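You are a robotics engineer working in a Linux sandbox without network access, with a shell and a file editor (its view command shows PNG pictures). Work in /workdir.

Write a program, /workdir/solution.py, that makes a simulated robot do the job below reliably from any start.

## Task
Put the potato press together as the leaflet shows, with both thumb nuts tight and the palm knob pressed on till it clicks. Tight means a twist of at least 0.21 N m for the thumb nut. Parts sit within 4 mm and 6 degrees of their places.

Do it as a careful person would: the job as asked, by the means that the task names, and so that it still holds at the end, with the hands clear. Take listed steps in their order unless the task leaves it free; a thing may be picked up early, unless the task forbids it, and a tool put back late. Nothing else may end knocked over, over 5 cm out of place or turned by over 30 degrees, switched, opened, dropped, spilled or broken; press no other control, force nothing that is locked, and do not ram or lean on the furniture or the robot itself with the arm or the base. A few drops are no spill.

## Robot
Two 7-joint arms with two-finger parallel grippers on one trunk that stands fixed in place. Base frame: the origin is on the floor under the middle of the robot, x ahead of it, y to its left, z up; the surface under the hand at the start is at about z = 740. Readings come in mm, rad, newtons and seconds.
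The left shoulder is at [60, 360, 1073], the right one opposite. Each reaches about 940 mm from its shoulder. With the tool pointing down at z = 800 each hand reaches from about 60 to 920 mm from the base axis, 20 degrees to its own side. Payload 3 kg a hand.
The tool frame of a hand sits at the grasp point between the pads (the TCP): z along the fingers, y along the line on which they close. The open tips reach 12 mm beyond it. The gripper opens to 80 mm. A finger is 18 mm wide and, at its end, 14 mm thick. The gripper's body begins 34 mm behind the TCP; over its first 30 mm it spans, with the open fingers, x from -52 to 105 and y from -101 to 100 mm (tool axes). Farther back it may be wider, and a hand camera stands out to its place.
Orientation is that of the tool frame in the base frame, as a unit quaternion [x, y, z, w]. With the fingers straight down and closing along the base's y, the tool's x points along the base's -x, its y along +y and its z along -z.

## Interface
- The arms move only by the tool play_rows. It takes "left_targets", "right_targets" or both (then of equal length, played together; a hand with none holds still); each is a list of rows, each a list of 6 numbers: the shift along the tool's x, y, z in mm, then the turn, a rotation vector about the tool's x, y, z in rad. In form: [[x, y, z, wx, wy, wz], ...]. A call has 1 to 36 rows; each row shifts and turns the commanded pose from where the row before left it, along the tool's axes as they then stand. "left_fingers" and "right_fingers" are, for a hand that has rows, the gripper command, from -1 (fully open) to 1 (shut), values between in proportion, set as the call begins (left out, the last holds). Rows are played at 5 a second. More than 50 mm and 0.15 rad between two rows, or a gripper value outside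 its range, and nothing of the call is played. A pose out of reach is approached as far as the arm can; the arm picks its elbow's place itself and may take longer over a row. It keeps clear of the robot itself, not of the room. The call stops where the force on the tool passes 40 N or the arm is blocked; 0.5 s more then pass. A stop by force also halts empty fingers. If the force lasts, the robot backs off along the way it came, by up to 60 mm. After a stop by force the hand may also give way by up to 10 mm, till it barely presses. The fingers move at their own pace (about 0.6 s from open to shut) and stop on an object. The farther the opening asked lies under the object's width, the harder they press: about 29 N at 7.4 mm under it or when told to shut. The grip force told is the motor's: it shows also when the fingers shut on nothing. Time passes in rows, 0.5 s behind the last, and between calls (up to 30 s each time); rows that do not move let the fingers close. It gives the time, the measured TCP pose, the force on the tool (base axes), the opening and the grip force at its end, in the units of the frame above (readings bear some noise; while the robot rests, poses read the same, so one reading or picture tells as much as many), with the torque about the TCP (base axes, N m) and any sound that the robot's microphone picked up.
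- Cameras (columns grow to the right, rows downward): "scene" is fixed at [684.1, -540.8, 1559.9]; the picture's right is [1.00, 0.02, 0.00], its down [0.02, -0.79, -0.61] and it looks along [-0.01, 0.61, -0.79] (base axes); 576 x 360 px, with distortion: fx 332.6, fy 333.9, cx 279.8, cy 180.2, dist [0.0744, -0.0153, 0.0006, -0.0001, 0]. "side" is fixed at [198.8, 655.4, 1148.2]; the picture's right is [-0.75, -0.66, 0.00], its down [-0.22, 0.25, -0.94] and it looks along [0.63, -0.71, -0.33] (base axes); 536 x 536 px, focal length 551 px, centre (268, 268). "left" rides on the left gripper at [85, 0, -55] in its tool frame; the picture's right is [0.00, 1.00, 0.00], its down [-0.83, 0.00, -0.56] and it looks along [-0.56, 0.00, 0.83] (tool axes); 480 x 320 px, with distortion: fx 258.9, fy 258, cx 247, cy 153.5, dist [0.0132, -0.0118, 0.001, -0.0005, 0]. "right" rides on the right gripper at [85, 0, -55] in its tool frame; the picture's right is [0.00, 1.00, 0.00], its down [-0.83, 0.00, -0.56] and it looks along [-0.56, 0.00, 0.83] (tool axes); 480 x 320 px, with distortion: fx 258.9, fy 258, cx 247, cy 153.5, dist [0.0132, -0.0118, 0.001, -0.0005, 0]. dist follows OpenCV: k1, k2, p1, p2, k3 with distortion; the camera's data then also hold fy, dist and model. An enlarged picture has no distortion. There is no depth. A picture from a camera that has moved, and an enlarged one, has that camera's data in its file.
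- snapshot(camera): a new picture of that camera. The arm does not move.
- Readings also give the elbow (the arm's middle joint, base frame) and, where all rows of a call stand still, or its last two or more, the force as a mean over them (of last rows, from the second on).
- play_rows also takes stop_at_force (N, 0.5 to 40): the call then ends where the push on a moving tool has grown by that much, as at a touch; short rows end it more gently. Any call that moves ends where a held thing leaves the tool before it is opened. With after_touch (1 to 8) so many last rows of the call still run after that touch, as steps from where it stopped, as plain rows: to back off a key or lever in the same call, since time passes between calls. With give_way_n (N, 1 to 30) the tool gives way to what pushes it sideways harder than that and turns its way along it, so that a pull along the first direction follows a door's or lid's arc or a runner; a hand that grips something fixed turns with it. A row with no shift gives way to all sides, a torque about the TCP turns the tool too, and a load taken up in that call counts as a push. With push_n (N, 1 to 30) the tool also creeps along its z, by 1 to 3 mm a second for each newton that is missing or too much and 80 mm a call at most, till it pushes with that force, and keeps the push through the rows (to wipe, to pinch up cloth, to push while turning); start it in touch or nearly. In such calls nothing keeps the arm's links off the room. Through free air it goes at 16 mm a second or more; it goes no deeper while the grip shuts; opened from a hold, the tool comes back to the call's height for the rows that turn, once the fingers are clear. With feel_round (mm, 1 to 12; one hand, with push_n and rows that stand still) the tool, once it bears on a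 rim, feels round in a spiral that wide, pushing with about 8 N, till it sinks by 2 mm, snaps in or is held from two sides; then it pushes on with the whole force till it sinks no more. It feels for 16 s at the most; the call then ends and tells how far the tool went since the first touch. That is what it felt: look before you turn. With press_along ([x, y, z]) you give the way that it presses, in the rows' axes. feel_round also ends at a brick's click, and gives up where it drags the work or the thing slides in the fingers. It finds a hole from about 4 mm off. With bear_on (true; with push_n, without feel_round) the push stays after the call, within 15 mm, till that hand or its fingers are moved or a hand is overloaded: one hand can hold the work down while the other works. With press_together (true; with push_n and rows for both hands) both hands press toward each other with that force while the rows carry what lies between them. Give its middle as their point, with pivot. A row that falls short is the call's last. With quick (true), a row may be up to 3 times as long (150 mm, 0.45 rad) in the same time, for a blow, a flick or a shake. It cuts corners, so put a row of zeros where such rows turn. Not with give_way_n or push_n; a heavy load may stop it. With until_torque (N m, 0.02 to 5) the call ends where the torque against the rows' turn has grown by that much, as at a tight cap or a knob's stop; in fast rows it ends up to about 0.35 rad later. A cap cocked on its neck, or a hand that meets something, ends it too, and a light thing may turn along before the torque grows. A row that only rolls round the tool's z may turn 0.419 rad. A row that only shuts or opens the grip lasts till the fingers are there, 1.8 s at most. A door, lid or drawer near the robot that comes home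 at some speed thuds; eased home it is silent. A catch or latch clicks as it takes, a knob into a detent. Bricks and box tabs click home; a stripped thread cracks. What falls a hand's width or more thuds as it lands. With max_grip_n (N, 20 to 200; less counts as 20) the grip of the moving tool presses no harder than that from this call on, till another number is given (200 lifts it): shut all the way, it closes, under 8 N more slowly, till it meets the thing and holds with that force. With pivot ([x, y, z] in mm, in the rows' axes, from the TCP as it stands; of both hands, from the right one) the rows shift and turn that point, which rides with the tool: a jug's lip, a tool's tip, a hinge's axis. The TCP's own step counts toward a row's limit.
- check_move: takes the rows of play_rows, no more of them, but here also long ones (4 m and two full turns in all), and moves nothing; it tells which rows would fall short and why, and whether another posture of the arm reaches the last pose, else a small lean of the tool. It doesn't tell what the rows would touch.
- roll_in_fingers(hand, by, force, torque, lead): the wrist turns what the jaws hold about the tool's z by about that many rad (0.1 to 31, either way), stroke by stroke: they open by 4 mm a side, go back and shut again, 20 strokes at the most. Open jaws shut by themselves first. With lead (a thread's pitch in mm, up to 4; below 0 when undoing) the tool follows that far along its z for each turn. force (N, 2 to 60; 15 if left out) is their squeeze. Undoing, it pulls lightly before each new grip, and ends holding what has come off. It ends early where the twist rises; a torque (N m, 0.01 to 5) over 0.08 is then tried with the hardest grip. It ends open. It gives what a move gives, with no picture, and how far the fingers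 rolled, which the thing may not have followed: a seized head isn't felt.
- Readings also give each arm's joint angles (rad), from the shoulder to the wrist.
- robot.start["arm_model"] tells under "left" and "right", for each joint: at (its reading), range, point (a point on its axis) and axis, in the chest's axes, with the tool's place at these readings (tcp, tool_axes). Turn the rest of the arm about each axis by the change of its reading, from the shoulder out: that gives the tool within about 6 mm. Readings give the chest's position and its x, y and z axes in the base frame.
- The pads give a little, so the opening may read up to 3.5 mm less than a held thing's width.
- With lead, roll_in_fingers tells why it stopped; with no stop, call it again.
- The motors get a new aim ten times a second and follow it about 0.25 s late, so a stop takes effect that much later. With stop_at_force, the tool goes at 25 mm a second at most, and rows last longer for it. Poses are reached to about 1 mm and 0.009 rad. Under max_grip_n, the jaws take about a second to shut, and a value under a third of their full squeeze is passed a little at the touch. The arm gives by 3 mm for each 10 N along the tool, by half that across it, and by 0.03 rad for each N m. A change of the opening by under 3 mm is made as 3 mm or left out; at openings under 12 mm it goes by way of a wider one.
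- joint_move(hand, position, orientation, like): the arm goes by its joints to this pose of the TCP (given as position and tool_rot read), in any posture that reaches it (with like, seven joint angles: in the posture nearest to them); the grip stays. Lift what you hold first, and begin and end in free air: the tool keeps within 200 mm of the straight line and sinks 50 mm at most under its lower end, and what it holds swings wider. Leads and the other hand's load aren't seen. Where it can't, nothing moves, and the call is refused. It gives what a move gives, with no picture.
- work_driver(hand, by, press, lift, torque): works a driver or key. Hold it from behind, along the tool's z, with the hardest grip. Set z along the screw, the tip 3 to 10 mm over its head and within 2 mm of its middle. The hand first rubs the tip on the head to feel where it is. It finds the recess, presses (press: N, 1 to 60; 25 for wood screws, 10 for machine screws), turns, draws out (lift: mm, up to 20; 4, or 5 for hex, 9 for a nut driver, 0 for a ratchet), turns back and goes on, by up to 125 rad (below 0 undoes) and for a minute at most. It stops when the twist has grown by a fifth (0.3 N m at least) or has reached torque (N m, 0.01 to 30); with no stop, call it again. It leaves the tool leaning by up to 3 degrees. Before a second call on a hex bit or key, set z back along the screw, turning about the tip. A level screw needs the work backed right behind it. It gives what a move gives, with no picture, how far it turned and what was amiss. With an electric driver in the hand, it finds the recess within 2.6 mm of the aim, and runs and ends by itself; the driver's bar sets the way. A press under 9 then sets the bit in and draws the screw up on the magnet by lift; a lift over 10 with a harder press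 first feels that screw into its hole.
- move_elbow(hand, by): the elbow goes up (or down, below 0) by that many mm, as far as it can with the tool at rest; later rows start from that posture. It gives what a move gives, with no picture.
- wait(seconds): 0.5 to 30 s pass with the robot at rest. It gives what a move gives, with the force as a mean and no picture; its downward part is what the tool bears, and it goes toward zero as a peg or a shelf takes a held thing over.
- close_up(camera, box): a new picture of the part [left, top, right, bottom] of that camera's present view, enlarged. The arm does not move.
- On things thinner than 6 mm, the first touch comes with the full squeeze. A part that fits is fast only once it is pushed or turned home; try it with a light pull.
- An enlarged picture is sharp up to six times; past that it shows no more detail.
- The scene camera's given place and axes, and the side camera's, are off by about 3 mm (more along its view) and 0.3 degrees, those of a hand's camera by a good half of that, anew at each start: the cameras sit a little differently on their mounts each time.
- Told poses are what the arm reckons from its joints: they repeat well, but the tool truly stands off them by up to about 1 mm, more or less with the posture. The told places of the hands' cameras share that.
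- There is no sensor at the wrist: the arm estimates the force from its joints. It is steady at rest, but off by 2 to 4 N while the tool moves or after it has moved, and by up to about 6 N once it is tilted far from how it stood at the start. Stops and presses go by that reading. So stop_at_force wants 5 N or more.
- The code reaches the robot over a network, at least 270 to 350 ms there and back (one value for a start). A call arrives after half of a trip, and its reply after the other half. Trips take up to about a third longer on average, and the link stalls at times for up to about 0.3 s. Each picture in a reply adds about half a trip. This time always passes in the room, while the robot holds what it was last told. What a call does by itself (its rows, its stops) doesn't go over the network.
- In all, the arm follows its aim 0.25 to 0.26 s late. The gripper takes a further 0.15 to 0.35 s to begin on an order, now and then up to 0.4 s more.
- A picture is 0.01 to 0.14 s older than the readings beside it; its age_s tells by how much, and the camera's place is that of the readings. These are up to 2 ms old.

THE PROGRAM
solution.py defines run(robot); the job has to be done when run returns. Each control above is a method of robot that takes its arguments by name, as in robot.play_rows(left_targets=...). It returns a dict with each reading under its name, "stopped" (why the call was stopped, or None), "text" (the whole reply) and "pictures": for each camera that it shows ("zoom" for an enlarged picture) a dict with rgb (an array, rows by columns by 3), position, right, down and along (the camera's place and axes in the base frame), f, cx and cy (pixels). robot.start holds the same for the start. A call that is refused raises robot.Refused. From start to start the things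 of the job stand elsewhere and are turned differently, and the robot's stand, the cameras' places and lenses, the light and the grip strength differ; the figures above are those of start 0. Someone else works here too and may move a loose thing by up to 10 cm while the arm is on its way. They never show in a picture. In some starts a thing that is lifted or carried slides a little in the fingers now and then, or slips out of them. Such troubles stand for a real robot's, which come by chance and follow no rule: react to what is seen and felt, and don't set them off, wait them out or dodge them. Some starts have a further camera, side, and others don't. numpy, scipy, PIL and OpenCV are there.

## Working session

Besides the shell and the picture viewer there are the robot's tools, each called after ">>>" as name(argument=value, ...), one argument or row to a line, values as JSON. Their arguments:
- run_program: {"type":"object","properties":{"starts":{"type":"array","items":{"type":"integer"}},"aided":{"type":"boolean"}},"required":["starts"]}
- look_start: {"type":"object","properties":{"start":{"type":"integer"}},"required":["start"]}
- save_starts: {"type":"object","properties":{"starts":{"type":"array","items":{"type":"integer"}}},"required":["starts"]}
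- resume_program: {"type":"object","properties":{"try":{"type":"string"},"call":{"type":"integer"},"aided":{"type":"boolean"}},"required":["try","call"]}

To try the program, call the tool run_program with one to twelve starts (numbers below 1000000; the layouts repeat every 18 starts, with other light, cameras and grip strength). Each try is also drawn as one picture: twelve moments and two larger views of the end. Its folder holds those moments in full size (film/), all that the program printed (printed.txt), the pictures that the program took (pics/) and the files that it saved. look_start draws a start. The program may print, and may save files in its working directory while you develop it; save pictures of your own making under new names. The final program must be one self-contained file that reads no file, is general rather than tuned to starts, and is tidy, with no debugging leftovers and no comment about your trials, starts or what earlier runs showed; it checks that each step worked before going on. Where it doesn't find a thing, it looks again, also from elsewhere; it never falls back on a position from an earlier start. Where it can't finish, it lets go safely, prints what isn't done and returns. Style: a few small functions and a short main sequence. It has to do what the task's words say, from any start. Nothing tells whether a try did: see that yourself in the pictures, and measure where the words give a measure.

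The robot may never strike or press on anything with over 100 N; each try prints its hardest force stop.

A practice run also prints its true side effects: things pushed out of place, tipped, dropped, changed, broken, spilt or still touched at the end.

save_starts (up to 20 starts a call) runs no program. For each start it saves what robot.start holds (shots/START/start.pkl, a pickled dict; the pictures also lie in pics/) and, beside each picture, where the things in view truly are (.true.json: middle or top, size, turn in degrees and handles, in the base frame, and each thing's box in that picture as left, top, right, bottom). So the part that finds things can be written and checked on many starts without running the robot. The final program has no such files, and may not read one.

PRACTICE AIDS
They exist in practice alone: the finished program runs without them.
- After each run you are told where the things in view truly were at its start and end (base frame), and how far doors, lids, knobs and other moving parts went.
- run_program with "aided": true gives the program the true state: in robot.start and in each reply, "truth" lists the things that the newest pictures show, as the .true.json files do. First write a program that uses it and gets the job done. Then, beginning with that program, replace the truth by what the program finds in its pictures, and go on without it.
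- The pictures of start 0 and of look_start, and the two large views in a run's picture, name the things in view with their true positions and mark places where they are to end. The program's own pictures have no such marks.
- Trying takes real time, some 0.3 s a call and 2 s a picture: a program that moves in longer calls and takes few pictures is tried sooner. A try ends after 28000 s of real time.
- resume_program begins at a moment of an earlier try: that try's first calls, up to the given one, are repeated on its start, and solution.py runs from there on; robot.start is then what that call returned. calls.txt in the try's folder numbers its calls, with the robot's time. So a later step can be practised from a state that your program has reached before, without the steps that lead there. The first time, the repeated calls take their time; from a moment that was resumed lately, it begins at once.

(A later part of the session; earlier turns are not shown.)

```bash
cd /workdir && cat dev/p1_shapes.py dev/p2_vision.py
```

```text
"""Puts the potato press together. Lengths are in mm; a pose is a 4 x 4 matrix."""
from contextlib import suppress
from dataclasses import dataclass
from itertools import chain, islice, product

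import cv2
import numpy as np
from numpy.linalg import inv, norm
from scipy.ndimage import maximum_filter
from scipy.spatial import cKDTree
from scipy.spatial.transform import Rotation

TABLE = 740.0


# ---------------------------------------------------------------- geometry

def pose(xyz=(0, 0, 0), turn=(0, 0, 0)):
    matrix = np.eye(4)
    matrix[:3, :3] = Rotation.from_rotvec(turn).as_matrix()
    matrix[:3, 3] = xyz
    return matrix


def up(height):
    return pose((0, 0, height))


def at_height(matrix, z):
    return up(z - matrix[2, 3]) @ matrix


def spin(degrees):
    return pose(turn=(0, 0, np.radians(degrees)))


def lean(degrees):
    return pose(turn=(0, np.radians(degrees), 0))


def apply(matrix, points):
    return np.asarray(points, float) @ matrix[..., :3, :3].swapaxes(-1, -2) + (
        matrix[:3, 3] if matrix.ndim == 2 else matrix[:, None, :3, 3])


def turn_of(matrix):
    return Rotation.from_matrix(matrix[:3, :3]).as_rotvec()


def heading(matrix):
    """Turn about the vertical in degrees, read from the y axis."""
    return np.degrees(np.arctan2(-matrix[0, 1], matrix[1, 1]))


def slope(matrix):
    """Degrees between the z axis and straight up."""
    return np.degrees(np.arccos(np.clip(matrix[2, 2], -1, 1)))


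# ---------------------------------------------------------------- the parts

@dataclass(frozen=True)
class Solid:
    """An upright cylinder of radius rx or, given ry, a block with these half widths."""
    z0: float
    z1: float
    rx: float
    ry: float = 0
    x: float = 0
    y: float = 0
    bore: float = 0
    top: float = 0      # the radius of the upper edge, where that is rounded off


@dataclass(frozen=True)
class Shape:
    """A part with its foot at z = 0."""
    name: str
    solids: tuple
    rims: tuple = ()    # further circular edges, as (x, radius, z)
    face: float = 0     # the height of the level face by which it is found
    grip: float = 0     # how high above the foot the finger tips reach down to
    width: float = 0    # between the pads
    squeeze: float = 80     # how far under that width the jaws are told to go
    grip_turns: tuple = (0,)
    falls: tuple = ()   # the tilts at which it may lie after a fall, and from which it has to be righted
    foot: float = 0     # how high above the foot it is then taken
    plain: float = 0.56     # with this share of its outline in the pictures, it is plain to see

    @property
    def round(self):
        return not any(s.ry for s in self.solids)

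    @property
    def height(self):
        return max(s.z1 for s in self.solids)

    @property
    def spins(self):
        """The turns about its axis that leave the part looking the same."""
        return [spin(angle) for angle in range(0, 360, 5 if self.round else 180)]


POSTS = (-70, 70)
BASE = Shape("press base",
             (Solid(0, 15.3, 95, 55), *(Solid(15.3, 144.5, 6, x=x) for x in POSTS),
              *(Solid(146, 169, 4, x=x) for x in POSTS)),
             ((0, 31, 15.3), *((x, 3, 170) for x in POSTS)), face=15.3)
SLEEVE = Shape("spacer sleeve", (Solid(0, 42, 11),), ((0, 6.55, 40.5), (0, 6.55, 1.5)),
               face=41.5, grip=30, width=22, falls=(90,), foot=14)
CUP = Shape("mash cup", (Solid(2.5, 37.2, 30),), ((0, 26.7, 37.2), (0, 27.7, 0)),
            face=37.2, grip=22, width=60, falls=(90, 180), foot=9)
CRADLE = Shape("hopper cradle",
               (Solid(0, 12, 37, bore=31), Solid(0, 12, 24.5, 12.4, -59.5), Solid(0, 12, 24.5, 12.4, 59.5)),
               ((0, 32, 12), (0, 28, 0), *((x, 7.2, z) for x in POSTS for z in (0, 12))),
               face=12, grip=1.5, width=74, grip_turns=(40, -40), falls=(180,), foot=4.5)
DISC = Shape("ricing disc", (Solid(0.4, 1.9, 29.6),), face=1.9, grip=-2.5, width=59, plain=0.6)
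TUBE = Shape("hopper tube", (Solid(0, 59.5, 29.9, bore=28),), ((0, 27.9, 60), (0, 27.9, 0)),
             face=60, grip=42, width=60, falls=(90,), foot=20)
PLUNGER = Shape("press plunger", (Solid(1.5, 10, 26), Solid(10, 101.5, 6), Solid(103, 114.2, 4)),
                ((0, 3.2, 115),), face=10, grip=82, width=12, falls=(103,), foot=35, plain=0.4)
BRIDGE = Shape("bridge bar", (Solid(0, 12, 86, 14),), ((0, 7, 12), *((x, 4.5, 12) for x in POSTS)),
               face=12, grip=1.5, width=28, plain=0.72)
NUT = Shape("thumb nut", (Solid(4.3, 15.2, 14), Solid(0, 4.3, 8)), ((0, 4.3, 15.2), (0, 4.3, 0)),
            face=15.2, grip=4, width=30, falls=(180,), foot=6)
RING = Shape("buffer ring", (Solid(0.5, 8.5, 13),), ((0, 6.75, 7.6),), face=8.3, grip=1.5, width=26, squeeze=2.2)
KNOB = Shape("palm knob", (Solid(1.7, 22.4, 21, top=19.45),), ((0, 4.2, 0),),
             face=22.4, grip=5, width=42, falls=(180,), foot=9)
REST = Shape("disc rest", (Solid(0, 8, 25), Solid(8, 20, 18)), face=20)
LEAFLET = Shape("leaflet", (Solid(-1, 0, 210, 148, y=148),))
SPOT = Shape("spot to press on", (Solid(0, 1, 1),))


def standing(shape):
    """How a thing is laid out on the table."""
    if shape is LEAFLET:
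        return pose((0, 0, 5), (np.radians(60), 0, 0))
    return up(REST.face if shape is DISC else 0)


def lying(shape, tilt):
    """The part tilted by so many degrees, a long one about its length, with its lowest point at z = 0."""
    tipped = lean(tilt) if shape.round else pose(turn=(np.radians(tilt), 0, 0))
    return up(-apply(tipped, skin(shape.solids))[:, 2].min()) @ tipped if tilt else up(0)


def landing(shape, at):
    """The way of resting on a level face that is most like this pose."""
    return lying(shape, min((0, *shape.falls), key=lambda tilt: abs(tilt - slope(at))))


def settled(shape, at):
    """The nearest pose in which the part rests flat on the table, or on its rest."""
    rest, axis = landing(shape, at), np.cross((0, 0, 1), at[:3, 2])
    turned = pose(turn=axis / (norm(axis) + 1e-9) * np.radians(slope(rest) - slope(at))) @ pose(turn=turn_of(at))
    return pose((*at[:2, 3], TABLE + rest[2, 3] + REST.face * (shape is DISC and at[2, 3] > TABLE + 15))) @ turned


def propped(shape, at):
    """Whether the part leans or lies on something else."""
    flat = settled(shape, at)
    return abs(slope(at) - slope(flat)) > 5 or abs(at[2, 3] - flat[2, 3]) > 3


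def end_over_end(shape, at):
    return at @ up(shape.height) @ lean(180)


def circle(x, y, radius, z):
    count = int(24 + 1.5 * radius)
    angle, piece = np.linspace(0, 2 * np.pi, count, endpoint=False), 2 * np.pi * radius / count
    cos, sin = np.cos(angle), np.sin(angle)
    return np.c_[x + radius * cos, y + radius * sin, z + 0 * cos, -piece * sin, piece * cos, 0 * cos]


def line(a, b):
    a, b = np.array(a, float), np.array(b, float)
    count = int(np.clip(norm(b - a) / 3, 4, 40))
    share = (np.arange(count)[:, None] + 0.5) / count
    return np.c_[a + share * (b - a), np.tile((b - a) / count, (count, 1))]


def edges(solid, eye):
    """Rows of (point, short piece of the edge there) along the edges that the solid can show to this eye."""
    s = solid
    if s.ry:
        corners = [(s.x + i * s.rx, s.y + j * s.ry) for i, j in ((1, 1), (-1, 1), (-1, -1), (1, -1))]
        return [line((*corners[i - 1], z), (*corners[i], z)) for i in range(4) for z in (s.z0, s.z1)]
    toward = np.arctan2(eye[1] - s.y, eye[0] - s.x)
    aside = np.arccos(s.rx / max(s.rx, np.hypot(eye[0] - s.x, eye[1] - s.y)))
    flanks = [(s.x + s.rx * np.cos(a), s.y + s.rx * np.sin(a)) for a in (toward - aside, toward + aside)]
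    return ([circle(s.x, s.y, s.rx, s.z0), circle(s.x, s.y, s.top or s.rx, s.z1)]
            + [line((*p, s.z0), (*p, s.z1)) for p in flanks if s.z1 - s.z0 > 4 and aside > 0.3])


def on_side(at):
    return 45 < slope(at) < 135


def levelled(shape, at):
    """A level frame with the part's heading, at the point where the fingers take it."""
    return pose(apply(at, (0, 0, shape.grip))) @ spin(heading(at))


def hidden(points, eye, solids, grow=-0.25):
    """Which of the points have one of the solids between them and the eye."""
    ray = eye - points + 1e-9
    result = np.zeros(len(points), bool)
    for s in solids:
        start = points - (s.x, s.y, (s.z0 + s.z1) / 2)
        half = np.array([s.rx, s.ry or s.rx, (s.z1 - s.z0) / 2]) + grow
        a, b = (-half - start) / ray, (half - start) / ray
        enter, leave = np.minimum(a, b).max(1), np.maximum(a, b).min(1)
        if not s.ry:
            length = (ray[:, :2] ** 2).sum(1)
            nearest = -(start[:, :2] * ray[:, :2]).sum(1) / length
            chord = nearest ** 2 - ((start[:, :2] ** 2).sum(1) - half[0] ** 2) / length
            chord = np.sqrt(np.maximum(chord, 0))
            enter, leave = np.maximum(enter, nearest - chord), np.minimum(leave, nearest + chord)
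        enter, leave = np.maximum(enter, 0), np.minimum(leave, 1)
        widest = np.maximum(*(norm(start[:, :2] + share[:, None] * ray[:, :2], axis=1) for share in (enter, leave)))
        result |= (enter < leave) & (widest >= s.bore)
    return result


def outline(shape, eye):
    """Points and tangents of the edges that an eye sees, all in the part's own frame."""
    rows = np.concatenate([e for s in shape.solids for e in edges(s, eye)])
    rows = [rows[~hidden(rows[:, :3], eye, shape.solids)]]
    for x, radius, z in shape.rims:
        rim = circle(x, 0, radius, z)
        rows.append(rim[~hidden(rim[:, :3] + 3 * eye / norm(eye), eye, shape.solids)])
    rows = np.concatenate(rows)
    return rows[:, :3], rows[:, 3:]


def skin(solids):
    """Points spread over the solids' surface."""
    points = []
    for s in solids:
        levels = np.linspace(s.z0, s.z1, int((s.z1 - s.z0) / 8) + 2)
        if s.ry:
            across = [np.linspace(c - r, c + r, int(r / 4) + 2) for c, r in ((s.x, s.rx), (s.y, s.ry))]
            points.append(np.array(list(product(*across, levels))))
        else:
            points += [circle(s.x, s.y, s.rx, z)[::2, :3] for z in levels]
    return np.concatenate(points)


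def depth_in(solid, points):
    """How deep the points lie in the solid; below 0, how far they are from it."""
    s = solid
    local = np.abs(points - (s.x, s.y, (s.z0 + s.z1) / 2))
    across = local[:, :2] - (s.rx, s.ry) if s.ry else norm(local[:, :2], axis=1) - s.rx
    beyond = np.c_[across, local[:, 2] - (s.z1 - s.z0) / 2]
    return -norm(np.maximum(beyond, 0), axis=1) - np.minimum(beyond.max(1), 0)


def hand_solids(opening):
    """The gripper, its camera and the wrist, in the tool's frame; the fingers come first."""
    fingers = [Solid(z0, z1, half, thick / 2, y=side * (opening / 2 + gap + thick / 2))
               for side in (-1, 1)
               for z0, z1, half, gap, thick in ((-5, 12, 9, 0, 14), (-19, -5, 10, 6, 15), (-33, -19, 11, 13, 13))]
    return (*fingers, Solid(-60, -33, 23, 104), Solid(-152, -60, 32, 104), Solid(-300, -107, 46, 46),
            Solid(-80, -44, 12, 16, -40), Solid(-84, -46, 19, 18, 91), Solid(-100, -68, 30, 8, 57))


@dataclass(eq=False)
class Thing:
    shape: Shape
    pose: np.ndarray
    seat: np.ndarray = None     # its place on the base, once it is fitted

    @property
    def points(self):
        return apply(self.pose, skin(self.shape.solids))

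    def overlaps(self, other):
        """Whether some of the other's core lies within it."""
        core = apply(inv(self.pose), other.points + 0.2 * (other.points.mean(0) - other.points))
        return any((depth_in(s, core) > 0).any() for s in self.shape.solids)

    def clear_of(self, others):
        return not any(self.overlaps(other) or other.overlaps(self) for other in others)


# ---------------------------------------------------------------- seeing

def camera_pose(picture):
    axes = np.c_[picture["right"], picture["down"], picture["along"]]
    return pose(picture["position"], Rotation.from_matrix(axes).as_rotvec())


def edge_field(image):
    """Each pixel's edge as a vector at twice its angle; its length nears 1 at a clear edge."""
    image = cv2.GaussianBlur(image, (0, 0), 0.9)
    gx, gy = (cv2.Sobel(image, -1, *axis, scale=1 / 8) for axis in ((1, 0), (0, 1)))
    xx, yy, xy = (gx * gx).sum(2), (gy * gy).sum(2), (gx * gy).sum(2)
    faint = (0.035 * (image.mean(2) + 30)) ** 2
    return np.dstack([xx - yy, 2 * xy]) / (xx + yy + faint)[..., None]


def sample(image, pixels, mode=cv2.INTER_LINEAR):
    flat = pixels.reshape(len(pixels), -1, 2).astype(np.float32)
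    return cv2.remap(image, flat, None, mode).reshape(*pixels.shape[:-1], -1)


class View:
    """A picture of a hand's camera, with the poses of the camera and the tool."""

    def __init__(self, picture, camera, tool, opening):
        self.picture, self.camera, self.tool, self.opening = picture, camera, tool, opening
        self.rgb = picture["rgb"].astype(np.float32)
        self.smooth = cv2.GaussianBlur(self.rgb, (0, 0), 0.8)
        self.field, self.mask = edge_field(self.rgb), None

    def pixels(self, points, camera=None):
        p = self.picture
        local = apply(inv(self.camera if camera is None else camera), points)
        depth = np.maximum(local[..., 2], 1)
        x, y = local[..., 0] / depth, local[..., 1] / depth
        k1, k2, p1, p2, _ = p.get("dist", [0] * 5)
        r2 = np.minimum(x * x + y * y, 3)
        gain = 1 + k1 * r2 + k2 * r2 * r2
        x, y = x * gain + 2 * p1 * x * y + p2 * (r2 + 2 * x * x), y * gain + 2 * p2 * x * y + p1 * (r2 + 2 * y * y)
        return np.stack([p["cx"] + p["f"] * x, p["cy"] + p.get("fy", p["f"]) * y], -1) - 0.5

    def covers(self, others):
        return [(self.tool, hand_solids(self.opening)[:6])] + [(t.pose, t.shape.solids) for t in others]

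    def shows(self, points, others=()):
        """Which points lie in the picture and behind neither the fingers nor the other things."""
        pixels = self.pixels(points)
        seen = ((pixels > 3) & (pixels < np.array(self.rgb.shape[1::-1]) - 4)).all(1)
        for frame, solids in self.covers(others):
            back = inv(frame)
            seen &= ~hidden(apply(back, points), apply(back, self.camera[:3, 3]), solids,
                            0.7 if frame is self.tool else -0.4)
        return seen

    def without(self, others):
        """The view with no edges on the picture's border, the fingers and the other things."""
        mask = np.zeros(self.rgb.shape[:2], np.float32)
        mask[2:-2, 2:-2] = 1
        for frame, solids in self.covers(others):
            for solid in solids[1:] if solids is BASE.solids else solids:
                points = apply(frame, skin((solid,)))
                pixels = self.pixels(points[apply(inv(self.camera), points)[:, 2] > 20])
                if len(pixels):
                    cv2.fillConvexPoly(mask, cv2.convexHull(pixels.round().astype(np.int32)), 0)
        view = View(self.picture, self.camera, self.tool, self.opening)
        view.mask = cv2.erode(mask, np.ones((3, 3)))
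        view.field *= view.mask[..., None]
        return view

    def trace(self, shape, at, others=()):
        """The visible edge points of a part (own frame), their pixels, the normals and the lengths there."""
        points, tangents = outline(shape, apply(inv(at), self.camera[:3, 3]))
        seen = self.shows(apply(at, points), others)
        points, tangents = points[seen], tangents[seen]
        pixels = self.pixels(apply(at, points))
        along = 20 * (self.pixels(apply(at, points + tangents / 20)) - pixels)
        lengths = norm(along, axis=1) + 1e-9
        return points, pixels, along[:, ::-1] * (-1, 1) / lengths[:, None], lengths

    def nearest_edges(self, pixels, normals, reach):
        """The best edge within reach along each normal, and a weight for its clearness."""
        steps = np.arange(-reach - 1, reach + 1.01, 0.5)
        strip = pixels[:, None] + steps[:, None] * normals[:, None]
        aside = 1.5 * normals[:, None, ::-1] * (1, -1)
        profile = sum(sample(self.smooth, strip + k * aside, cv2.INTER_CUBIC) for k in (-1, 0, 1)) / 3
        rise = norm(profile[:, 2:] - profile[:, :-2], axis=2)
        before, here, after, steps = rise[:, :-2], rise[:, 1:-1], rise[:, 2:], steps[2:-2]
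        merit = (here >= before) * (here > after) * np.sqrt(here) * np.exp(-0.7 * (steps / reach) ** 2)
        best = np.arange(len(pixels)), merit.argmax(1)
        bend = np.minimum(before[best] - 2 * here[best] + after[best], -1e-6)
        offset = steps[best[1]] + np.clip(0.25 * (before[best] - after[best]) / bend, -0.5, 0.5)
        return pixels + offset[:, None] * normals, (merit[best] > 0) * here[best] ** 2 / (here[best] ** 2 + 25)


def support(shape, at, views, others=(), nearby=None):
    """Which share of the part's outline lies on edges in the pictures, at a pose or at each of some nearby."""
    total, length = np.zeros(() if nearby is None else len(nearby)), 0
    for view in views:
        points, _, normals, lengths = view.trace(shape, at, others)
        if len(points):
            doubled = np.c_[normals[:, 0] ** 2 - normals[:, 1] ** 2, 2 * normals.prod(1)]
            pixels = view.pixels(apply(at if nearby is None else nearby, points))
            total += (sample(view.field, pixels) * doubled).sum(-1) @ lengths
            length += lengths.sum()
    return total / max(length, 150)


def evidence(shape, at, views, others):
    """Like support, but the more so the longer the outline is that agrees."""
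    return (support(shape, at, views, others) - 0.35) * sum(view.trace(shape, at, others)[3].sum() for view in views)


def search(shape, at, views, ranges, others):
    """The best pose in a grid round the given one; ranges are x, y, z (mm), tip and turn (rad)."""
    step = 3 * min(norm(view.camera[:3, 3] - at[:3, 3]) / view.picture["f"] for view in views)
    size = np.abs(skin(shape.solids) - (0, 0, shape.grip)).max()
    x, y, z, tips, turns = (np.linspace(-half, half, 2 * min(round(half / stride), 36) + 1) * (half > stride / 2)
                            for half, stride in zip(ranges, (step, step, step, 2 * step / size, step / size)))
    shifts = np.tile(np.eye(4), (len(x) * len(y) * len(z), 1, 1))
    shifts[:, :3, 3] = list(product(x, y, z))
    best, frame = (-1, at), levelled(shape, at)
    for tip, turn in product(tips, (0,) if shape.round and abs(at[2, 2]) > 0.99 else turns):
        turned = pose(turn=(0, tip, turn)) @ inv(frame) @ at
        poses = frame @ shifts @ turned
        scores = support(shape, frame @ turned, views, others, poses)
        if scores.max() > best[0]:
            best = scores.max(), poses[scores.argmax()]
    return best[1]


def fit(shape, at, views, spread, others=(), lens=False, reaches=(4, 3, 2, 2, 1.5)):
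    """Draws the part's outline onto the pictures' edges.

    spread tells how far each shift (mm) and turn (rad) of the part may be off. With lens, the
    camera's place on its mount is fitted too. Returns the pose and that correction.
    """
    spread = np.array([*spread, *([3, 3, 3, 0.003, 0.003, 0.003] if lens else [])], float)
    frame = levelled(shape, at)

    def poses(values):
        step = np.r_[values * spread, np.zeros(6)]
        return frame @ pose(step[:3], step[3:6]) @ inv(frame) @ at, pose(step[6:9], step[9:12])

    def misses(values):
        part, mount = poses(values)
        return np.concatenate([((view.pixels(apply(part, points), camera @ mount) - found) * normals).sum(1)
                               for view, camera, points, normals, found, _ in matches])

    values, cameras = np.zeros(len(spread)), [view.camera for view in views]
    for reach in reaches:
        matches = []
        for view, camera in zip(views, cameras):
            points, pixels, normals, _ = view.trace(shape, poses(values)[0], others)
            if len(points):
                matches.append((view, camera, points, normals, *view.nearest_edges(pixels, normals, reach)))
        if not matches:
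            break
        miss, clearness = misses(values), np.concatenate([m[-1] for m in matches])
        slopes = np.array([misses(values + 1e-3 * axis) - miss for axis in np.eye(len(values))]).T * 1e3
        step = np.zeros(len(values))
        for _ in range(6):
            weights = 0.5 * clearness / (1 + ((miss + slopes @ step) / (0.3 * reach)) ** 2)
            step = -np.linalg.solve(slopes.T * weights @ slopes + np.eye(len(values)),
                                    slopes.T * weights @ miss + values)
        values = values + step
        for view, camera in zip(views, cameras):
            view.camera = camera @ poses(values)[1]
    return poses(values)


def locate(shape, at, views, ranges, spread, others=(), **options):
    """A part's pose near the given one, and how well the pictures support it."""
    at = fit(shape, search(shape, at, views, ranges, others), views, spread, others, **options)[0]
    return at, support(shape, at, views, others)


def measure_load(shape, expected, view):
    """The pose of a part in the fingers, where it can slide down and swing between the pads."""
    aside, swing = (0.02, 1e-3) if shape in (DISC, RING) else (1, 0.02)     # a flat circle hides its distance
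    spread = aside, aside, 2, swing, swing, 1e-4 if shape.round else 0.03
    return locate(shape, expected, [view], (aside, aside, 5, 4 * swing, 0), spread)


CELL = 1.5
GRID = np.dstack(np.meshgrid(np.arange(470, 1020, CELL), np.arange(-420, 560, CELL)))
ON_TABLE = (5, 5, 0.01, 1e-4, 1e-4, 0.1)
PROPPED = (5, 5, 5, 0.15, 0.15, 0.1)


def plan_field(views, height):
    """The mean edge field of the pictures, laid onto a level plane over the table."""
    grid = np.dstack([GRID, np.full(GRID.shape[:2], TABLE + height)])
    total, count = 0, 0.5
    for view in views:
        pixels = view.pixels(grid)
        seen = sample(view.mask, pixels)
        total, count = total + edge_field(sample(view.rgb, pixels)) * seen, count + seen
    return total / count


def guesses(shape, views):
    """The poses on the table at which the pictures best show the edges of a thing's level face."""
    rest = standing(shape)
    height = apply(rest, (0, 0, shape.face))[2]
    points, tangents = outline(shape, apply(inv(rest), (0, 0, 1e4)))
    level = np.abs(apply(rest, points)[:, 2] - height) < 2
    field, half = plan_field(views, height), int(norm(points[level, :2], axis=1).max() / CELL) + 2
    turns = (0,) if shape.round else range(-130, -50) if shape is LEAFLET else range(0, 180, 2)
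    scores = []
    for turn in turns:
        placed = spin(turn) @ rest
        cells = np.round(apply(placed, points[level])[:, 1::-1] / CELL).astype(int) + half
        tx, ty, _ = placed[:3, :3] @ tangents[level].T / norm(tangents[level], axis=1)
        kernel = np.zeros((2 * half + 1, 2 * half + 1, 2), np.float32)
        np.add.at(kernel, tuple(cells.T), np.c_[ty * ty - tx * tx, -2 * tx * ty])
        scores.append(sum(cv2.filter2D(field[..., k], -1, kernel[..., k], borderType=cv2.BORDER_CONSTANT)
                          for k in (0, 1)))
    best, which = np.max(scores, 0), np.argmax(scores, 0)
    peaks = sorted(map(tuple, np.argwhere(best == maximum_filter(best, max(15, half)))), key=lambda c: -best[c])
    return [pose((*GRID[cell], TABLE)) @ spin(turns[which[cell]]) @ rest for cell in peaks[:6]]


def find(wanted, views, known, least):
    """As many of the wanted shapes as the pictures show standing on the table, beside the known things."""
    finds, bare = [], [view.without(known) for view in views]
    for shape in dict.fromkeys(wanted):
        ranges, spread = (7, 7, 0, 0, 0.02), ON_TABLE
        if shape is LEAFLET:
            ranges, spread = (30, 3, 0, 0, 0), (10, 3, 3, 0.01, 0.01, 0.01)
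        finds += [(shape, *locate(shape, at, views, ranges, spread, known)) for at in guesses(shape, bare)]
    found = []
    for shape, at, score in sorted(finds, key=lambda entry: -entry[2]):
        thing = Thing(shape, at)
        missing = wanted.count(shape) > sum(t.shape is shape for t in found)
        if missing and score > least and thing.clear_of(known + found):
            found.append(thing)
            thing.score = score  # dbg
    return found


def hunt(shape, places, views, known, backdrop):
    """Yields the poses at which the pictures may show a fallen part, the doubtful ones last.

    Each of the places is a spot round which to look, and the part's tilt. Edges that the backdrop
    shows too speak against a pose.
    """
    bare, doubtful = [view.without(known) for view in views], []
    for spot, tilt in places:
        near, rest = [view for view in bare if view.shows(spot[None, :3, 3])[0]], lying(shape, tilt)
        if near:
            at = spot @ pose(-apply(rest, (0, 0, shape.grip)) * (1, 1, 0)) @ rest
            at = search(shape, at, near, (40, 40, 0, 0, np.pi), ())
            at, score = locate(shape, at, views, (4, 4, 0, 0, 0.1), PROPPED, known)
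            thing = Thing(shape, up(6) @ at)    # lifted off what it may lean on
            open_to_view = any(view.shows(thing.points.mean(0)[None], known)[0] for view in near)
            if score > shape.plain - 0.15 and open_to_view and thing.clear_of(known):
                score -= 0.6 * support(shape, at, backdrop)
                if score > shape.plain - 0.1: print('      hunt', at[:3, 3].round(), slope(at).round(), score.round(2))  # dbg
                if score > shape.plain + 0.05:
                    yield at
                else:
                    doubtful.append((score, at))
    yield from (at for _, at in sorted(doubtful, key=lambda entry: -entry[0]))
```

```bash
cd /workdir && cat dev/p3_arm.py
```

```text
# ---------------------------------------------------------------- moving

DOWN = lean(180)    # fingers straight down, the camera on the robot's side
STILL = [0.0] * 6
SAFE = TABLE + 213  # all but the leaflet lies well below this
HIGH = TABLE + 320  # the hands swing and meet this high
EASY = [0, -0.4, 0, 2.5, 0, 1, 0]   # the elbow up and every joint well inside its range


class Setback(Exception):
    """A step did not work out."""


class Arm:
    def __init__(self, robot, side):
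        self.robot, self.side, self.sign = robot, side, 1 if side == "left" else -1
        self.shoulder = np.array(robot.start["arm_model"][side]["point"][0]) + robot.start["chest position"]
        self.reply = robot.start
        self.aim = self.tool
        self.wide = robot.start["pictures"][side]
        self.mount = inv(self.tool) @ camera_pose(self.wide)
        self.lens, self.calibrated = np.eye(4), False
        self.home = pose((430, 420 * self.sign, HIGH)) @ DOWN
        self.in_vain = []   # the poses at which it has failed to take a part

    def read(self, name):
        return self.reply[f"{self.side}_{name}"]

    @property
    def tool(self):
        return pose(self.read("position"), Rotation.from_quat(self.read("tool_rot")).as_rotvec())

    @property
    def opening(self):
        return self.read("gripper_width")

    def holds(self, width):
        return abs(self.opening - width + 1.5) < 3.5

    def twist(self, tool):
        """The tool's heading in degrees, unwrapped so that the last joint stays in its range."""
        out = tool[:3, 3] - self.shoulder
        bearing = np.degrees(np.arctan2(out[1], out[0]))
        return bearing + self.sign * ((self.sign * (heading(tool) - bearing) + 225) % 360 - 225)

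    def strain(self, tool):
        """A small number for an easy posture, infinity for one out of reach."""
        flange = tool[:3, 3] - 207 * tool[:3, 2] - self.shoulder
        along = flange @ tool[:3, 2]
        stretch = np.hypot(along, norm(flange - along * tool[:3, 2]) - 88)
        roll = self.sign * (self.twist(tool) - np.degrees(np.arctan2(flange[1], flange[0])))
        failures = sum(norm((tool - other) * (60, 60, 60, 1)) < 30 for other in self.in_vain)
        if stretch > 712 or abs(roll + 45) > 60 + slope(tool) / 2 or failures > 1:
            return np.inf
        return abs(roll + 20) / 60 + max(0, stretch - 670) / 12 + 6 * failures

    def line(self, start, goal, stride=48):
        """Poses along a straight line, one for each row; it begins and ends gently."""
        swing = self.twist(goal) - self.twist(start) if norm(turn_of(inv(start) @ goal)) > 0.2 else 0
        rest = turn_of(inv(spin(swing) @ start) @ goal)
        shift = goal[:3, 3] - start[:3, 3]
        count = int(np.ceil(1.5 * max(norm(shift) / stride, (abs(np.radians(swing)) + norm(rest)) / 0.145, 0.1)))
        way = []
        for share in np.arange(1, count + 1) / count:
            share = share * share * (3 - 2 * share)
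            way.append(spin(swing * share) @ start @ pose(turn=rest * share))
            way[-1][:3, 3] = start[:3, 3] + shift * share
        return way

    def play(self, rows, opening=None, **options):
        if opening is not None:
            options[f"{self.side}_fingers"] = float(np.clip(1 - opening / 40, -1, 1))
        self.reply = self.robot.play_rows(**{f"{self.side}_targets": rows}, **options)
        return self.reply["stopped"]

    def follow(self, way, rest=1, **options):
        """Goes through the poses, one a row; tells whether it got to the last without a stop."""
        steps = [inv(a) @ b for a, b in zip((self.aim, *way), way)]
        rows = [[*step[:3, 3].tolist(), *turn_of(step).tolist()] for step in steps] + [STILL] * rest
        stopped = any(self.play(rows[first:first + 36], **options) for first in range(0, len(rows), 36))
        miss = inv(way[-1]) @ self.tool
        arrived = not stopped and norm(miss[:3, 3]) < 4 and norm(turn_of(miss)) < 0.04
        if not stopped and not arrived: print('   SHORT', way[-1][:3, 3].round(1), miss[:3, 3].round(1), turn_of(miss).round(3))  # dbg
        self.aim = way[-1] @ pose(0.4 * miss[:3, 3], 0.3 * turn_of(miss)) if arrived else self.tool
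        return arrived

    def move(self, *goals, **options):
        way = [tool for a, b in zip((self.aim, *goals), goals) for tool in (*self.line(a, b), b)]
        return self.follow(way[:-1], **options)

    def stopped(self):
        return Setback(f"the {self.side} arm was stopped: {self.reply['stopped'] or 'out of reach'}")

    def go(self, *goals, **options):
        if not self.move(*goals, **options) and (self.reply["stopped"] or not self.move(goals[-1], **options)):
            raise self.stopped()

    def hover(self, goal):
        """Goes to a pose and takes out what it misses sideways."""
        for _ in range(4):
            self.go(goal, rest=2)
            if norm(self.tool[:2, 3] - goal[:2, 3]) < 0.35:
                break

    def carry(self, goal, room, ceiling):
        """Goes to the goal, rising as far as the things on the way ask; room tells the space round a pose."""
        way = [self.aim] + self.line(self.aim, at_height(goal, self.aim[2, 3]), 30)
        needs = maximum_filter([next(z + 10 for z in np.arange(ceiling - 10, TABLE - 20, -10)
                                     if room(at_height(tool, z)) < 15) for tool in way], 3)
        needs = np.minimum(np.maximum.accumulate(needs), np.maximum.accumulate(needs[::-1])[::-1])
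        needs[[0, -1]] = np.maximum(needs[[0, -1]], (self.aim[2, 3], goal[2, 3]))
        rows = np.arange(len(way))
        way = [at_height(tool, (needs - 30 * np.abs(rows - row)).max()) for row, tool in zip(rows, way)]
        if not self.follow(self.line(self.aim, way[0], 30) + way[1:]) and self.reply["stopped"]:
            raise self.stopped()
        self.go(goal, rest=2)

    def swing(self, goal, tries=3):
        """Goes to a pose in free air by the joints; a way there is not always found at once."""
        try:
            self.reply = self.robot.joint_move(hand=self.side, position=goal[:3, 3].tolist(), like=EASY,
                                               orientation=Rotation.from_matrix(goal[:3, :3]).as_quat().tolist())
        except self.robot.Refused:
            if tries == 1:
                raise
            return self.swing(goal, tries - 1)
        self.aim = self.tool
        if self.reply["stopped"]:
            raise self.stopped()

    def roll(self, angle, stride=0.4, **options):
        """Turns the tool about its own z; tells why it stopped, if it did."""
        count = int(abs(angle) / stride) + 1
        stopped = self.play([[0, 0, 0, 0, 0, float(angle / count)]] * count + [STILL], **options)
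        self.aim = self.tool
        return stopped

    def rise(self, height=SAFE + 12):
        if self.aim[2, 3] < height - 1:
            self.move(at_height(self.aim, height))

    def park(self):
        self.rise(SAFE + 57)
        self.swing(self.home)

    def overlook(self, target, turn=0, height=235):
        """A pose within reach from which the camera looks down on the target."""
        out = target[:2] - self.shoulder[:2]
        facing = pose((*target[:2], TABLE), (0, 0, np.arctan2(out[1], out[0])))
        poses = [facing @ pose((-back, 0, height)) @ spin(turn) @ DOWN for back in range(60, 300, 10)]
        return next((tool for tool in poses if self.strain(tool) < np.inf), poses[-1])

    def approach(self, tool, opening):
        """Takes the empty hand over everything to a pose."""
        hand = skin(hand_solids(80))
        height = max(tool[2, 3], *(SAFE - (hand @ end[2, :3]).min() for end in (self.aim, tool)))
        self.go(at_height(self.aim, max(height, self.aim[2, 3])), at_height(tool, height), tool,
                rest=3, opening=opening)

    def look_from(self, tool, points=None):
        self.approach(tool, 80)
        return self.look(points)

    def press(self, force, **options):
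        """Pushes straight down with this force."""
        self.play([STILL] * 15, push_n=force, press_along=(-self.tool[2, :3]).tolist(), **options)
        self.aim = self.tool

    def fingers(self, opening):
        """Sets the jaws, and once more if they were stopped, as by rubber that gives at the first touch."""
        if self.play([STILL] * 4, opening):
            self.play([STILL] * 4, opening)

    def look(self, points=None):
        """A new picture; given points, it is enlarged to show just them."""
        if points is None:
            picture = self.robot.snapshot(camera=self.side)["pictures"][self.side]
        else:
            size = np.array(self.wide["rgb"].shape[1::-1])
            pixels = np.clip(View(self.wide, self.tool @ self.mount @ self.lens, None, 0).pixels(points), 0, size)
            half = size / 2 * np.clip(((np.ptp(pixels, axis=0) + 24) / size).max(), 1 / 5, 0.97)
            middle = np.clip((pixels.min(0) + pixels.max(0)) / 2, half, size - half)
            box = np.r_[middle - half, middle + half].round().astype(int).tolist()
            picture = self.robot.close_up(camera=self.side, box=box)["pictures"]["zoom"]
        camera = camera_pose(picture)
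        return View(picture, camera @ self.lens, camera @ inv(self.mount), self.opening)


def tip_height(tool, opening):
    """How far the lowest corner of the finger tips is over the table."""
    return tool[2, 3] + 12 * tool[2, 2] - np.abs(tool[2, :2]) @ (9, opening / 2 + 14) - TABLE


def clearance(tool, opening, points):
    """The least distance between the hand and the points, or between its body and the table."""
    local = apply(inv(tool), points)
    local = local[np.abs(local).max(1) < 170]
    least = 30.0
    for index, s in enumerate(hand_solids(opening)):
        middle, half = np.array([s.x, s.y, (s.z0 + s.z1) / 2]), np.array([s.rx, s.ry, (s.z1 - s.z0) / 2])
        least = norm(np.maximum(np.abs(local - middle) - half, 0), axis=1).min(initial=least)
        if index >= 6:
            least = min(least, apply(tool, middle)[2] - np.abs(tool[2, :3]) @ half - TABLE)
    return least
```

```bash
cd /workdir && sed -n 1,340p dev/p4_job.py
```

```text
# ---------------------------------------------------------------- planning

@dataclass(frozen=True)
class Step:
    """Where a part goes on the base: x along it, then heights of the part's foot."""
    shape: Shape
    x: float
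    seat: float
    entry: float        # where it begins to go on
    let_go: float
    push: bool = False  # a tight fit
    leans: tuple = (-36, 36)    # how far the hand may lean; below 0 its camera dips and sees less of the base


STEPS = (*(Step(SLEEVE, x, 16, 170, 100) for x in POSTS),
         Step(CUP, 0, 10, 16, 10),
         Step(CRADLE, 0, 58, 170, 58, leans=(-18, 36)),
         Step(DISC, 0, 61, 74, 73),
         Step(TUBE, 0, 63, 70, 63),
         Step(PLUNGER, 0, 63, 123, 63, push=True),
         Step(BRIDGE, 0, 146, 178, 146, leans=(-12, 36)),
         *(Step(NUT, x, 158, 170, 166, leans=(0, 0)) for x in POSTS),
         Step(RING, 0, 158, 178, 167),
         Step(KNOB, 0, 167, 178, 166, push=True, leans=(-18, 18)))
POST_TOPS = [Solid(135, 180, 10, x=x) for x in POSTS]
TIGHT = 0.26    # N m, with a margin


@dataclass
class Plan:
    """How a hand takes a part from one pose to another; hold is the tool's pose in the part's frame."""
    cost: float
    arm: Arm = None
    hold: np.ndarray = None
    start: np.ndarray = None
    goal: np.ndarray = None
    bias: np.ndarray = None     # what the picture of the held part gets wrong


def hold_by_top(shape, turn, tilt=0):
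    height = shape.grip + 8.5 + (0 if shape is DISC else min(abs(tilt) / 7, 3))
    return up(height) @ spin(turn) @ lean(180 + tilt) @ up(-3.5)


def top_holds(shape, least, most):
    """Ways to hold an upright part, with the hand leaning between these angles."""
    return [hold_by_top(shape, turn, tilt) for tilt, turn in product(range(least, most + 1, 6), shape.grip_turns)]


def foot_holds(shape, at, tilts=range(-24, 7, 6)):
    """Ways to hold a tipped part that leave its top free for the other hand."""
    foot, palm = up(shape.foot) @ spin(shape.grip_turns[0]), hand_solids(80)[6]
    holds = [foot @ lean(180 - slope(landing(shape, at)) + tilt) @ up(-6) for tilt in tilts]
    return [hold for hold in holds if depth_in(palm, apply(inv(hold), skin(shape.solids))).max() < -2]


def any_holds(shape, at):
    """Ways to hold a part, however it lies, only to move it."""
    if slope(at) < 45:
        return top_holds(shape, -48, 48)
    by_ends = pose((0, 0, shape.height / 2), (np.pi / 2, 0, 0)) @ up(-6)
    return foot_holds(shape, at, range(-48, 49, 12)) + [by_ends] * int(on_side(at) and shape.height < 66)


def pressing_holds(tilt):
    """Ways to set the lowest edge of the shut finger tips on a spot."""
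    tools = [lean(tilt) @ spin(turn) @ DOWN for turn in range(0, 360 if tilt else 1, 30)]
    return [tool @ pose((*np.clip(40 * tool[2, :2], -8, 8), -12)) for tool in tools]


def span(shape, hold):
    """How wide the part is between the pads."""
    return shape.height if abs(hold[2, 1]) > 0.9 else shape.width


def gap(shape, hold):
    return min(80, span(shape, hold) + 14)


def poised(thing, tool):
    """The tool's pose with the finger tips just over the part."""
    return at_height(tool, thing.points[:, 2].max() + 22)


def ceiling(hold):
    """The height of the tool at which a part held so is clear of the press."""
    return TABLE + 200 + max(hold[2, 3], 20)


def best_spin(arm, shape, at, hold, points, above=0):
    """The easiest way to take a part from this pose or bring it there: its cost and the part's pose."""
    points, opening = points[norm(points[:, :2] - at[:2, 3], axis=1) < 260], gap(shape, hold)
    best = (np.inf, None)
    for turn in shape.spins:
        tool = up(above) @ at @ turn @ hold
        if slope(tool) > 127 and (abs(tool[2, 1]) < 0.2 or shape is SPOT) and tip_height(tool, opening) > -4:
            cost = max(arm.strain(tool), arm.strain(at_height(tool, ceiling(hold)))) + (180 - slope(tool)) / 16
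            room = clearance(tool, opening, points) if cost < best[0] else 0
            if room > 2.5 and cost + 40 / room < best[0]:
                best = cost + 40 / room, at @ turn
    return best


def make_plan(arms, shape, holds, start, goal, points):
    """The cheapest plan; without a goal, the part goes back to where it came from."""
    plans = [Plan(np.inf)]
    for arm, hold in product(arms, holds):
        there, first = best_spin(arm, shape, start, hold, points)
        if there < np.inf:
            here, last = (0, first) if goal is None else best_spin(arm, shape, goal, hold, points, 4)
            plans.append(Plan(there + here, arm, hold, first, last))
    return min(plans, key=lambda plan: plan.cost)


def free_spots(shape, rest, points):
    """Places on the table between the arms for a part that rests so, the roomiest first."""
    tree, spots = cKDTree(points[:, :2]), []
    for x, y in product(range(540, 701, 20), range(-200, 241, 20)):
        spot = pose((x, y, TABLE)) @ spin(0 if on_side(rest) else 90) @ rest
        room = tree.query(apply(spot, skin(shape.solids))[:, :2])[0].min()
        if room > 12:
            spots.append((min(room, 60) - abs(y) / 8, spot))
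    return [spot for _, spot in sorted(spots, key=lambda s: -s[0])[:25]]


def ways_out(thing, points):
    """The shifts along the table that take a part best into the open; one on its side goes along its axis."""
    tree, body = cKDTree(points[:, :2]), thing.points[:, :2]

    def cost(way):
        room = sum(min(tree.query(body + share * way[:2])[0].min(), 60) for share in (0.3, 0.6, 1))
        return norm(body.mean(0) + way[:2] - (620, 0)) + 9 * max(0, 510 - body[:, 0].min() - way[0]) - room

    axis = np.degrees(np.arctan2(thing.pose[1, 2], thing.pose[0, 2]))
    turns = axis + np.array([-25, 0, 25, 155, 180, 205]) if on_side(thing.pose) else range(0, 360, 30)
    return sorted((apply(spin(turn), (60, 0, 0)) for turn in turns), key=cost)[:3]


def with_shadow(points):
    """The points, and more in the room beneath them."""
    above = points[points[:, 2] > TABLE + 45] - (0, 0, TABLE)
    return np.concatenate([points, *(above * (1, 1, share) + (0, 0, TABLE) for share in (0.25, 0.5, 0.75))])


# ---------------------------------------------------------------- what stands where

class Bench:
    """The two arms, and what their cameras have found on the table."""

    def __init__(self, robot):
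        self.arms = [Arm(robot, "right"), Arm(robot, "left")]
        self.base = None
        self.fitted = []
        self.loose = []     # all else that has been found
        self.backdrop = []  # the first pictures of the table, without the things of the job

    def others(self, *things):
        return [t for t in (self.base, *self.fitted, *self.loose) if t not in things]

    def obstacles(self, *things):
        return with_shadow(np.concatenate([t.points for t in self.others(*things)]))

    def missing(self):
        shapes = [LEAFLET] + [step.shape for step in STEPS]
        for thing in self.fitted + self.loose:
            if thing.shape is not REST:
                shapes.remove(thing.shape)
        return shapes

    def place(self, step, height):
        return self.base.pose @ pose((step.x, 0, height))

    def take_turn(self, arm):
        """Sends the other arm out of the way, and lets this one unwind if its elbow has swung out."""
        for each in self.arms:
            if (abs(each.read("joint angles")[2]) > 0.5 or slope(each.aim) < 120 if each is arm
                    else norm(each.aim[:3, 3] - each.home[:3, 3]) > 20):
                each.park()

    def set_base(self, at):
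        self.base.pose = at
        for thing in self.fitted:
            thing.pose = at @ thing.seat

    def find_base(self, views):
        if self.base and support(BASE, self.base.pose, views, self.fitted) > 0.45:
            return
        found = find([BASE], views, [], 0.35)
        if not found:
            raise Setback("the base is not to be seen")
        self.base = self.base or found[0]
        self.set_base(min((found[0].pose @ turn for turn in BASE.spins), key=lambda at: norm(at - self.base.pose)))

    def calibrate(self, arm, views):
        """Finds how the hand's camera sits on its mount, from pictures of the base."""
        views += [arm.look_from(arm.overlook(self.base.pose[:3, 3], turn)) for turn in (-80, 0, 80)]
        at = locate(BASE, self.base.pose, views[-3:], (5, 5, 0, 0, 0.02), ON_TABLE)[0]
        at, lens = fit(BASE, at, views, ON_TABLE, lens=True, reaches=(8, 6, 4, 3, 2, 2, 1.5))
        print('lens', arm.side, lens[:3, 3].round(2), (turn_of(lens) * 1e3).round(1), at[:3, 3].round(2), heading(at).round(2), support(BASE, at, views).round(2))  # dbg
        arm.lens, arm.calibrated = arm.lens @ lens, True
        self.set_base(at)

    def survey(self, turn):
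        """Looks the table over with both hands and forgets what has gone; the first time, it notes what is there."""
        views = []
        for arm in self.arms:
            self.take_turn(arm)
            own = [arm.look_from(pose((x, y * arm.sign, TABLE + 270)) @ spin(turn) @ DOWN)
                   for x, y in ((540, 360), (720, 360), (720, 120), (540, 120))]
            if not arm.calibrated:
                self.find_base(own)
                self.calibrate(arm, own)
            views += own
        self.find_base(views)
        self.loose = [t for t in self.loose if t.shape in (REST, LEAFLET)
                      or support(t.shape, t.pose, views, self.others(t)) > t.shape.plain - 0.15]
        if not self.backdrop:
            for faint, least in (((DISC, RING, PLUNGER), 0.6), ((), 0.4)):
                self.note(find([shape for shape in self.missing() if shape not in faint], views, self.others(), least))
            self.backdrop = [view.without(self.others()) for view in views]
        print('survey', ' '.join(f"{t.shape.name.split()[-1]} {t.pose[:2, 3].round()} {getattr(t, 'score', 0):.2f}" for t in self.loose))  # dbg
        _keep('survey', views)  # dbg
        return views

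    def note(self, things):
        self.loose += things + [Thing(REST, up(-REST.face) @ t.pose) for t in things
                                if t.shape is DISC and abs(t.pose[2, 3] - TABLE - REST.face) < 2]

    def close_views(self, points, arm=None):
        """Yields a growing list of enlarged pictures of the points, each from another side."""
        arm = arm or self.arms[int(points[:, 1].mean() > 0)]
        self.take_turn(arm)
        views = []
        for turn in (0, 70, -70):
            views.append(arm.look_from(arm.overlook(points.mean(0), turn), np.r_[points - 8, points + 8]))
            yield views

    def examine(self, shape, at):
        """Looks closely at where a part seems to lie, and notes it, the right way round, if it is there."""
        *_, views = self.close_views(Thing(shape, at).points)
        ways, others = [at, end_over_end(shape, at)] if on_side(at) or 180 in shape.falls else [at], self.others()
        finds = [locate(shape, way, views, (6, 6, 0, 0, 0.1), PROPPED, others, reaches=(10, 7, 4, 3, 2, 1.5))[0]
                 for way in ways]
        print('   examine', [(a[:3, 3].round().tolist(), round(slope(a)), round(float(support(shape, a, views, others)), 2), round(evidence(shape, a, views, others))) for a in finds], _true(self, Thing(shape, at)))  # dbg
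        at = max(finds, key=lambda at: evidence(shape, at, views, others))
        if not propped(shape, at):
            at = fit(shape, settled(shape, at), views, ON_TABLE, others)[0]
        found = support(shape, at, views, others) - 0.35 * support(shape, at, self.backdrop) > shape.plain
        print('   backdrop', support(shape, at, self.backdrop).round(2), found)  # dbg
        if found:
            self.note([Thing(shape, at)])
        return found

    def look_on_base(self, step):
        """Notes the step's part if it is somewhere on the way into its place."""
        ends = [Thing(step.shape, self.place(step, height)).points for height in (step.seat, step.entry)]
        *_, views = self.close_views(np.concatenate(ends))
        at, score = locate(step.shape, self.place(step, (step.seat + step.entry) / 2), views,
                           (1.5, 1.5, (step.entry - step.seat) / 2 + 4, 0, 0), (1, 1, 3, 0.01, 0.01, 0.01),
                           self.others())
        print('   on base', (inv(self.base.pose) @ at)[:3, 3].round(1), score.round(2), _true(self, Thing(step.shape, at)))  # dbg
        if score > step.shape.plain - 0.08:
            self.loose.append(Thing(step.shape, at, inv(self.base.pose) @ at))

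    def look_for(self, shape, views, near):
        """Looks for a part that has been moved or has fallen, beginning near where it last was."""
        spots = [pose((x, y, TABLE)) for x, y in product(range(520, 961, 80), range(-400, 401, 80))]
        spots += [self.base.pose @ pose((x, y, BASE.face)) for x, y in product((-60, 0, 60), (-25, 25))]
        spots.sort(key=lambda spot: norm(spot[:2, 3] - near[:2]))
        flat = (0, *shape.falls)
        steepest = 40 if shape is DISC else max(60, *flat) + 45     # edge on, the disc fits any straight line
        leaning = [tilt for tilt in (90, 18, 40, 65, 115, 140, 162) if tilt <= steepest and tilt not in flat]
        rounds = (product(spots[:24], flat), product(spots[:12], leaning),
                  product(spots[24:], flat), product(spots[12:36], leaning))
        hunts = (islice(hunt(shape, places, views, self.others(), self.backdrop), 4) for places in rounds)
        finds = (t.pose for t in find([shape], views, self.others(), shape.plain - 0.1))
        any(self.examine(shape, at) for at in chain(finds, *hunts))

    def look_at_base(self, arm, step):
        """Measures the base anew with the camera that measured the load."""
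        areas = [top for top in POST_TOPS if top.x == step.x or not step.shape.round] or [Solid(15, 170, 75, 30)]
        views = [arm.look()] + [arm.look(apply(self.base.pose, skin([area]))) for area in areas]
        at, score = locate(BASE, self.base.pose, views, (2, 2, 0, 0, 0), (1.5, 1.5, 0.5, 0.002, 0.002, 0.01),
                           self.others(self.base))
        print('   base', at[:3, 3].round(2), heading(at).round(2), slope(at).round(2), score.round(2))  # dbg
        if score < 0.3:
            raise Setback("the base is not where it was")
        self.set_base(at)

    def seated(self, thing, step, arm):
        """Whether the pictures show the part in its place."""
        thing.pose = self.place(step, step.seat)
        for views in self.close_views(thing.points, arm):
            at, score = locate(thing.shape, thing.pose, views, (1.5, 1.5, 8, 0, 0), (1, 1, 3, 0.03, 0.03, 0.01),
                               self.others(thing))
            off = inv(thing.pose) @ at
            print('   check', off[:3, 3].round(1), slope(off).round(1), score.round(2), _true(self, thing))  # dbg
            if score > thing.shape.plain - 0.1 and np.abs(off[:3, 3]).max() < 3.2 and slope(off) < 4:
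                return True
        return False


# ---------------------------------------------------------------- the job

class Job(Bench):
    def __init__(self, robot):
        super().__init__(robot)
        self.robot = robot
        self.thing = None   # the part being worked on
        self.load = None    # its plan, while it hangs in a hand
        self.clicked = False

    def plan(self, start, step):
        shape = step.shape
        return make_plan(self.arms, shape, top_holds(shape, *step.leans), start, self.place(step, step.let_go),
                         self.obstacles(self.thing))

    def pick(self, plan):
        thing, arm = self.thing, plan.arm
        if not arm:
            raise Setback(f"no hand can take the {thing.shape.name}")
        shape, others = thing.shape, self.others(thing)
        print('   pick', arm.side, (plan.start @ plan.hold)[:3, 3].round(1), heading(plan.start @ plan.hold).round(), 'tilt', np.degrees(np.arcsin((plan.start @ plan.hold)[2, 0])).round(), 'cost', round(plan.cost, 1))  # dbg
        self.take_turn(arm)
        arm.in_vain.append(plan.start @ plan.hold)
        view = arm.look_from(poised(thing, plan.start @ plan.hold), np.r_[thing.points - 6, thing.points + 6])
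        at, score = locate(shape, plan.start, [view], (9, 9, 0, 0, 0.05), ON_TABLE, others)
        print('   seen', (at[:3, 3] - plan.start[:3, 3]).round(2), score.round(2), np.round(arm.read('joint angles'), 1))  # dbg
        if score < shape.plain - 0.15:
            raise Setback(f"the {shape.name} is not where it was")
        thing.pose = plan.start = at
        tool, opening = at @ plan.hold, gap(shape, plan.hold)
        arm.go(poised(thing, tool), opening=opening, rest=2)
        arm.move(up(max(0, -0.5 - tip_height(tool, opening))) @ tool, stop_at_force=8)
        if arm.tool[2, 3] > tool[2, 3] + 5:
            raise Setback(f"the fingers met something over the {shape.name}")
        arm.fingers(max(0, shape.width - shape.squeeze))
        self.study_grip(plan)
```

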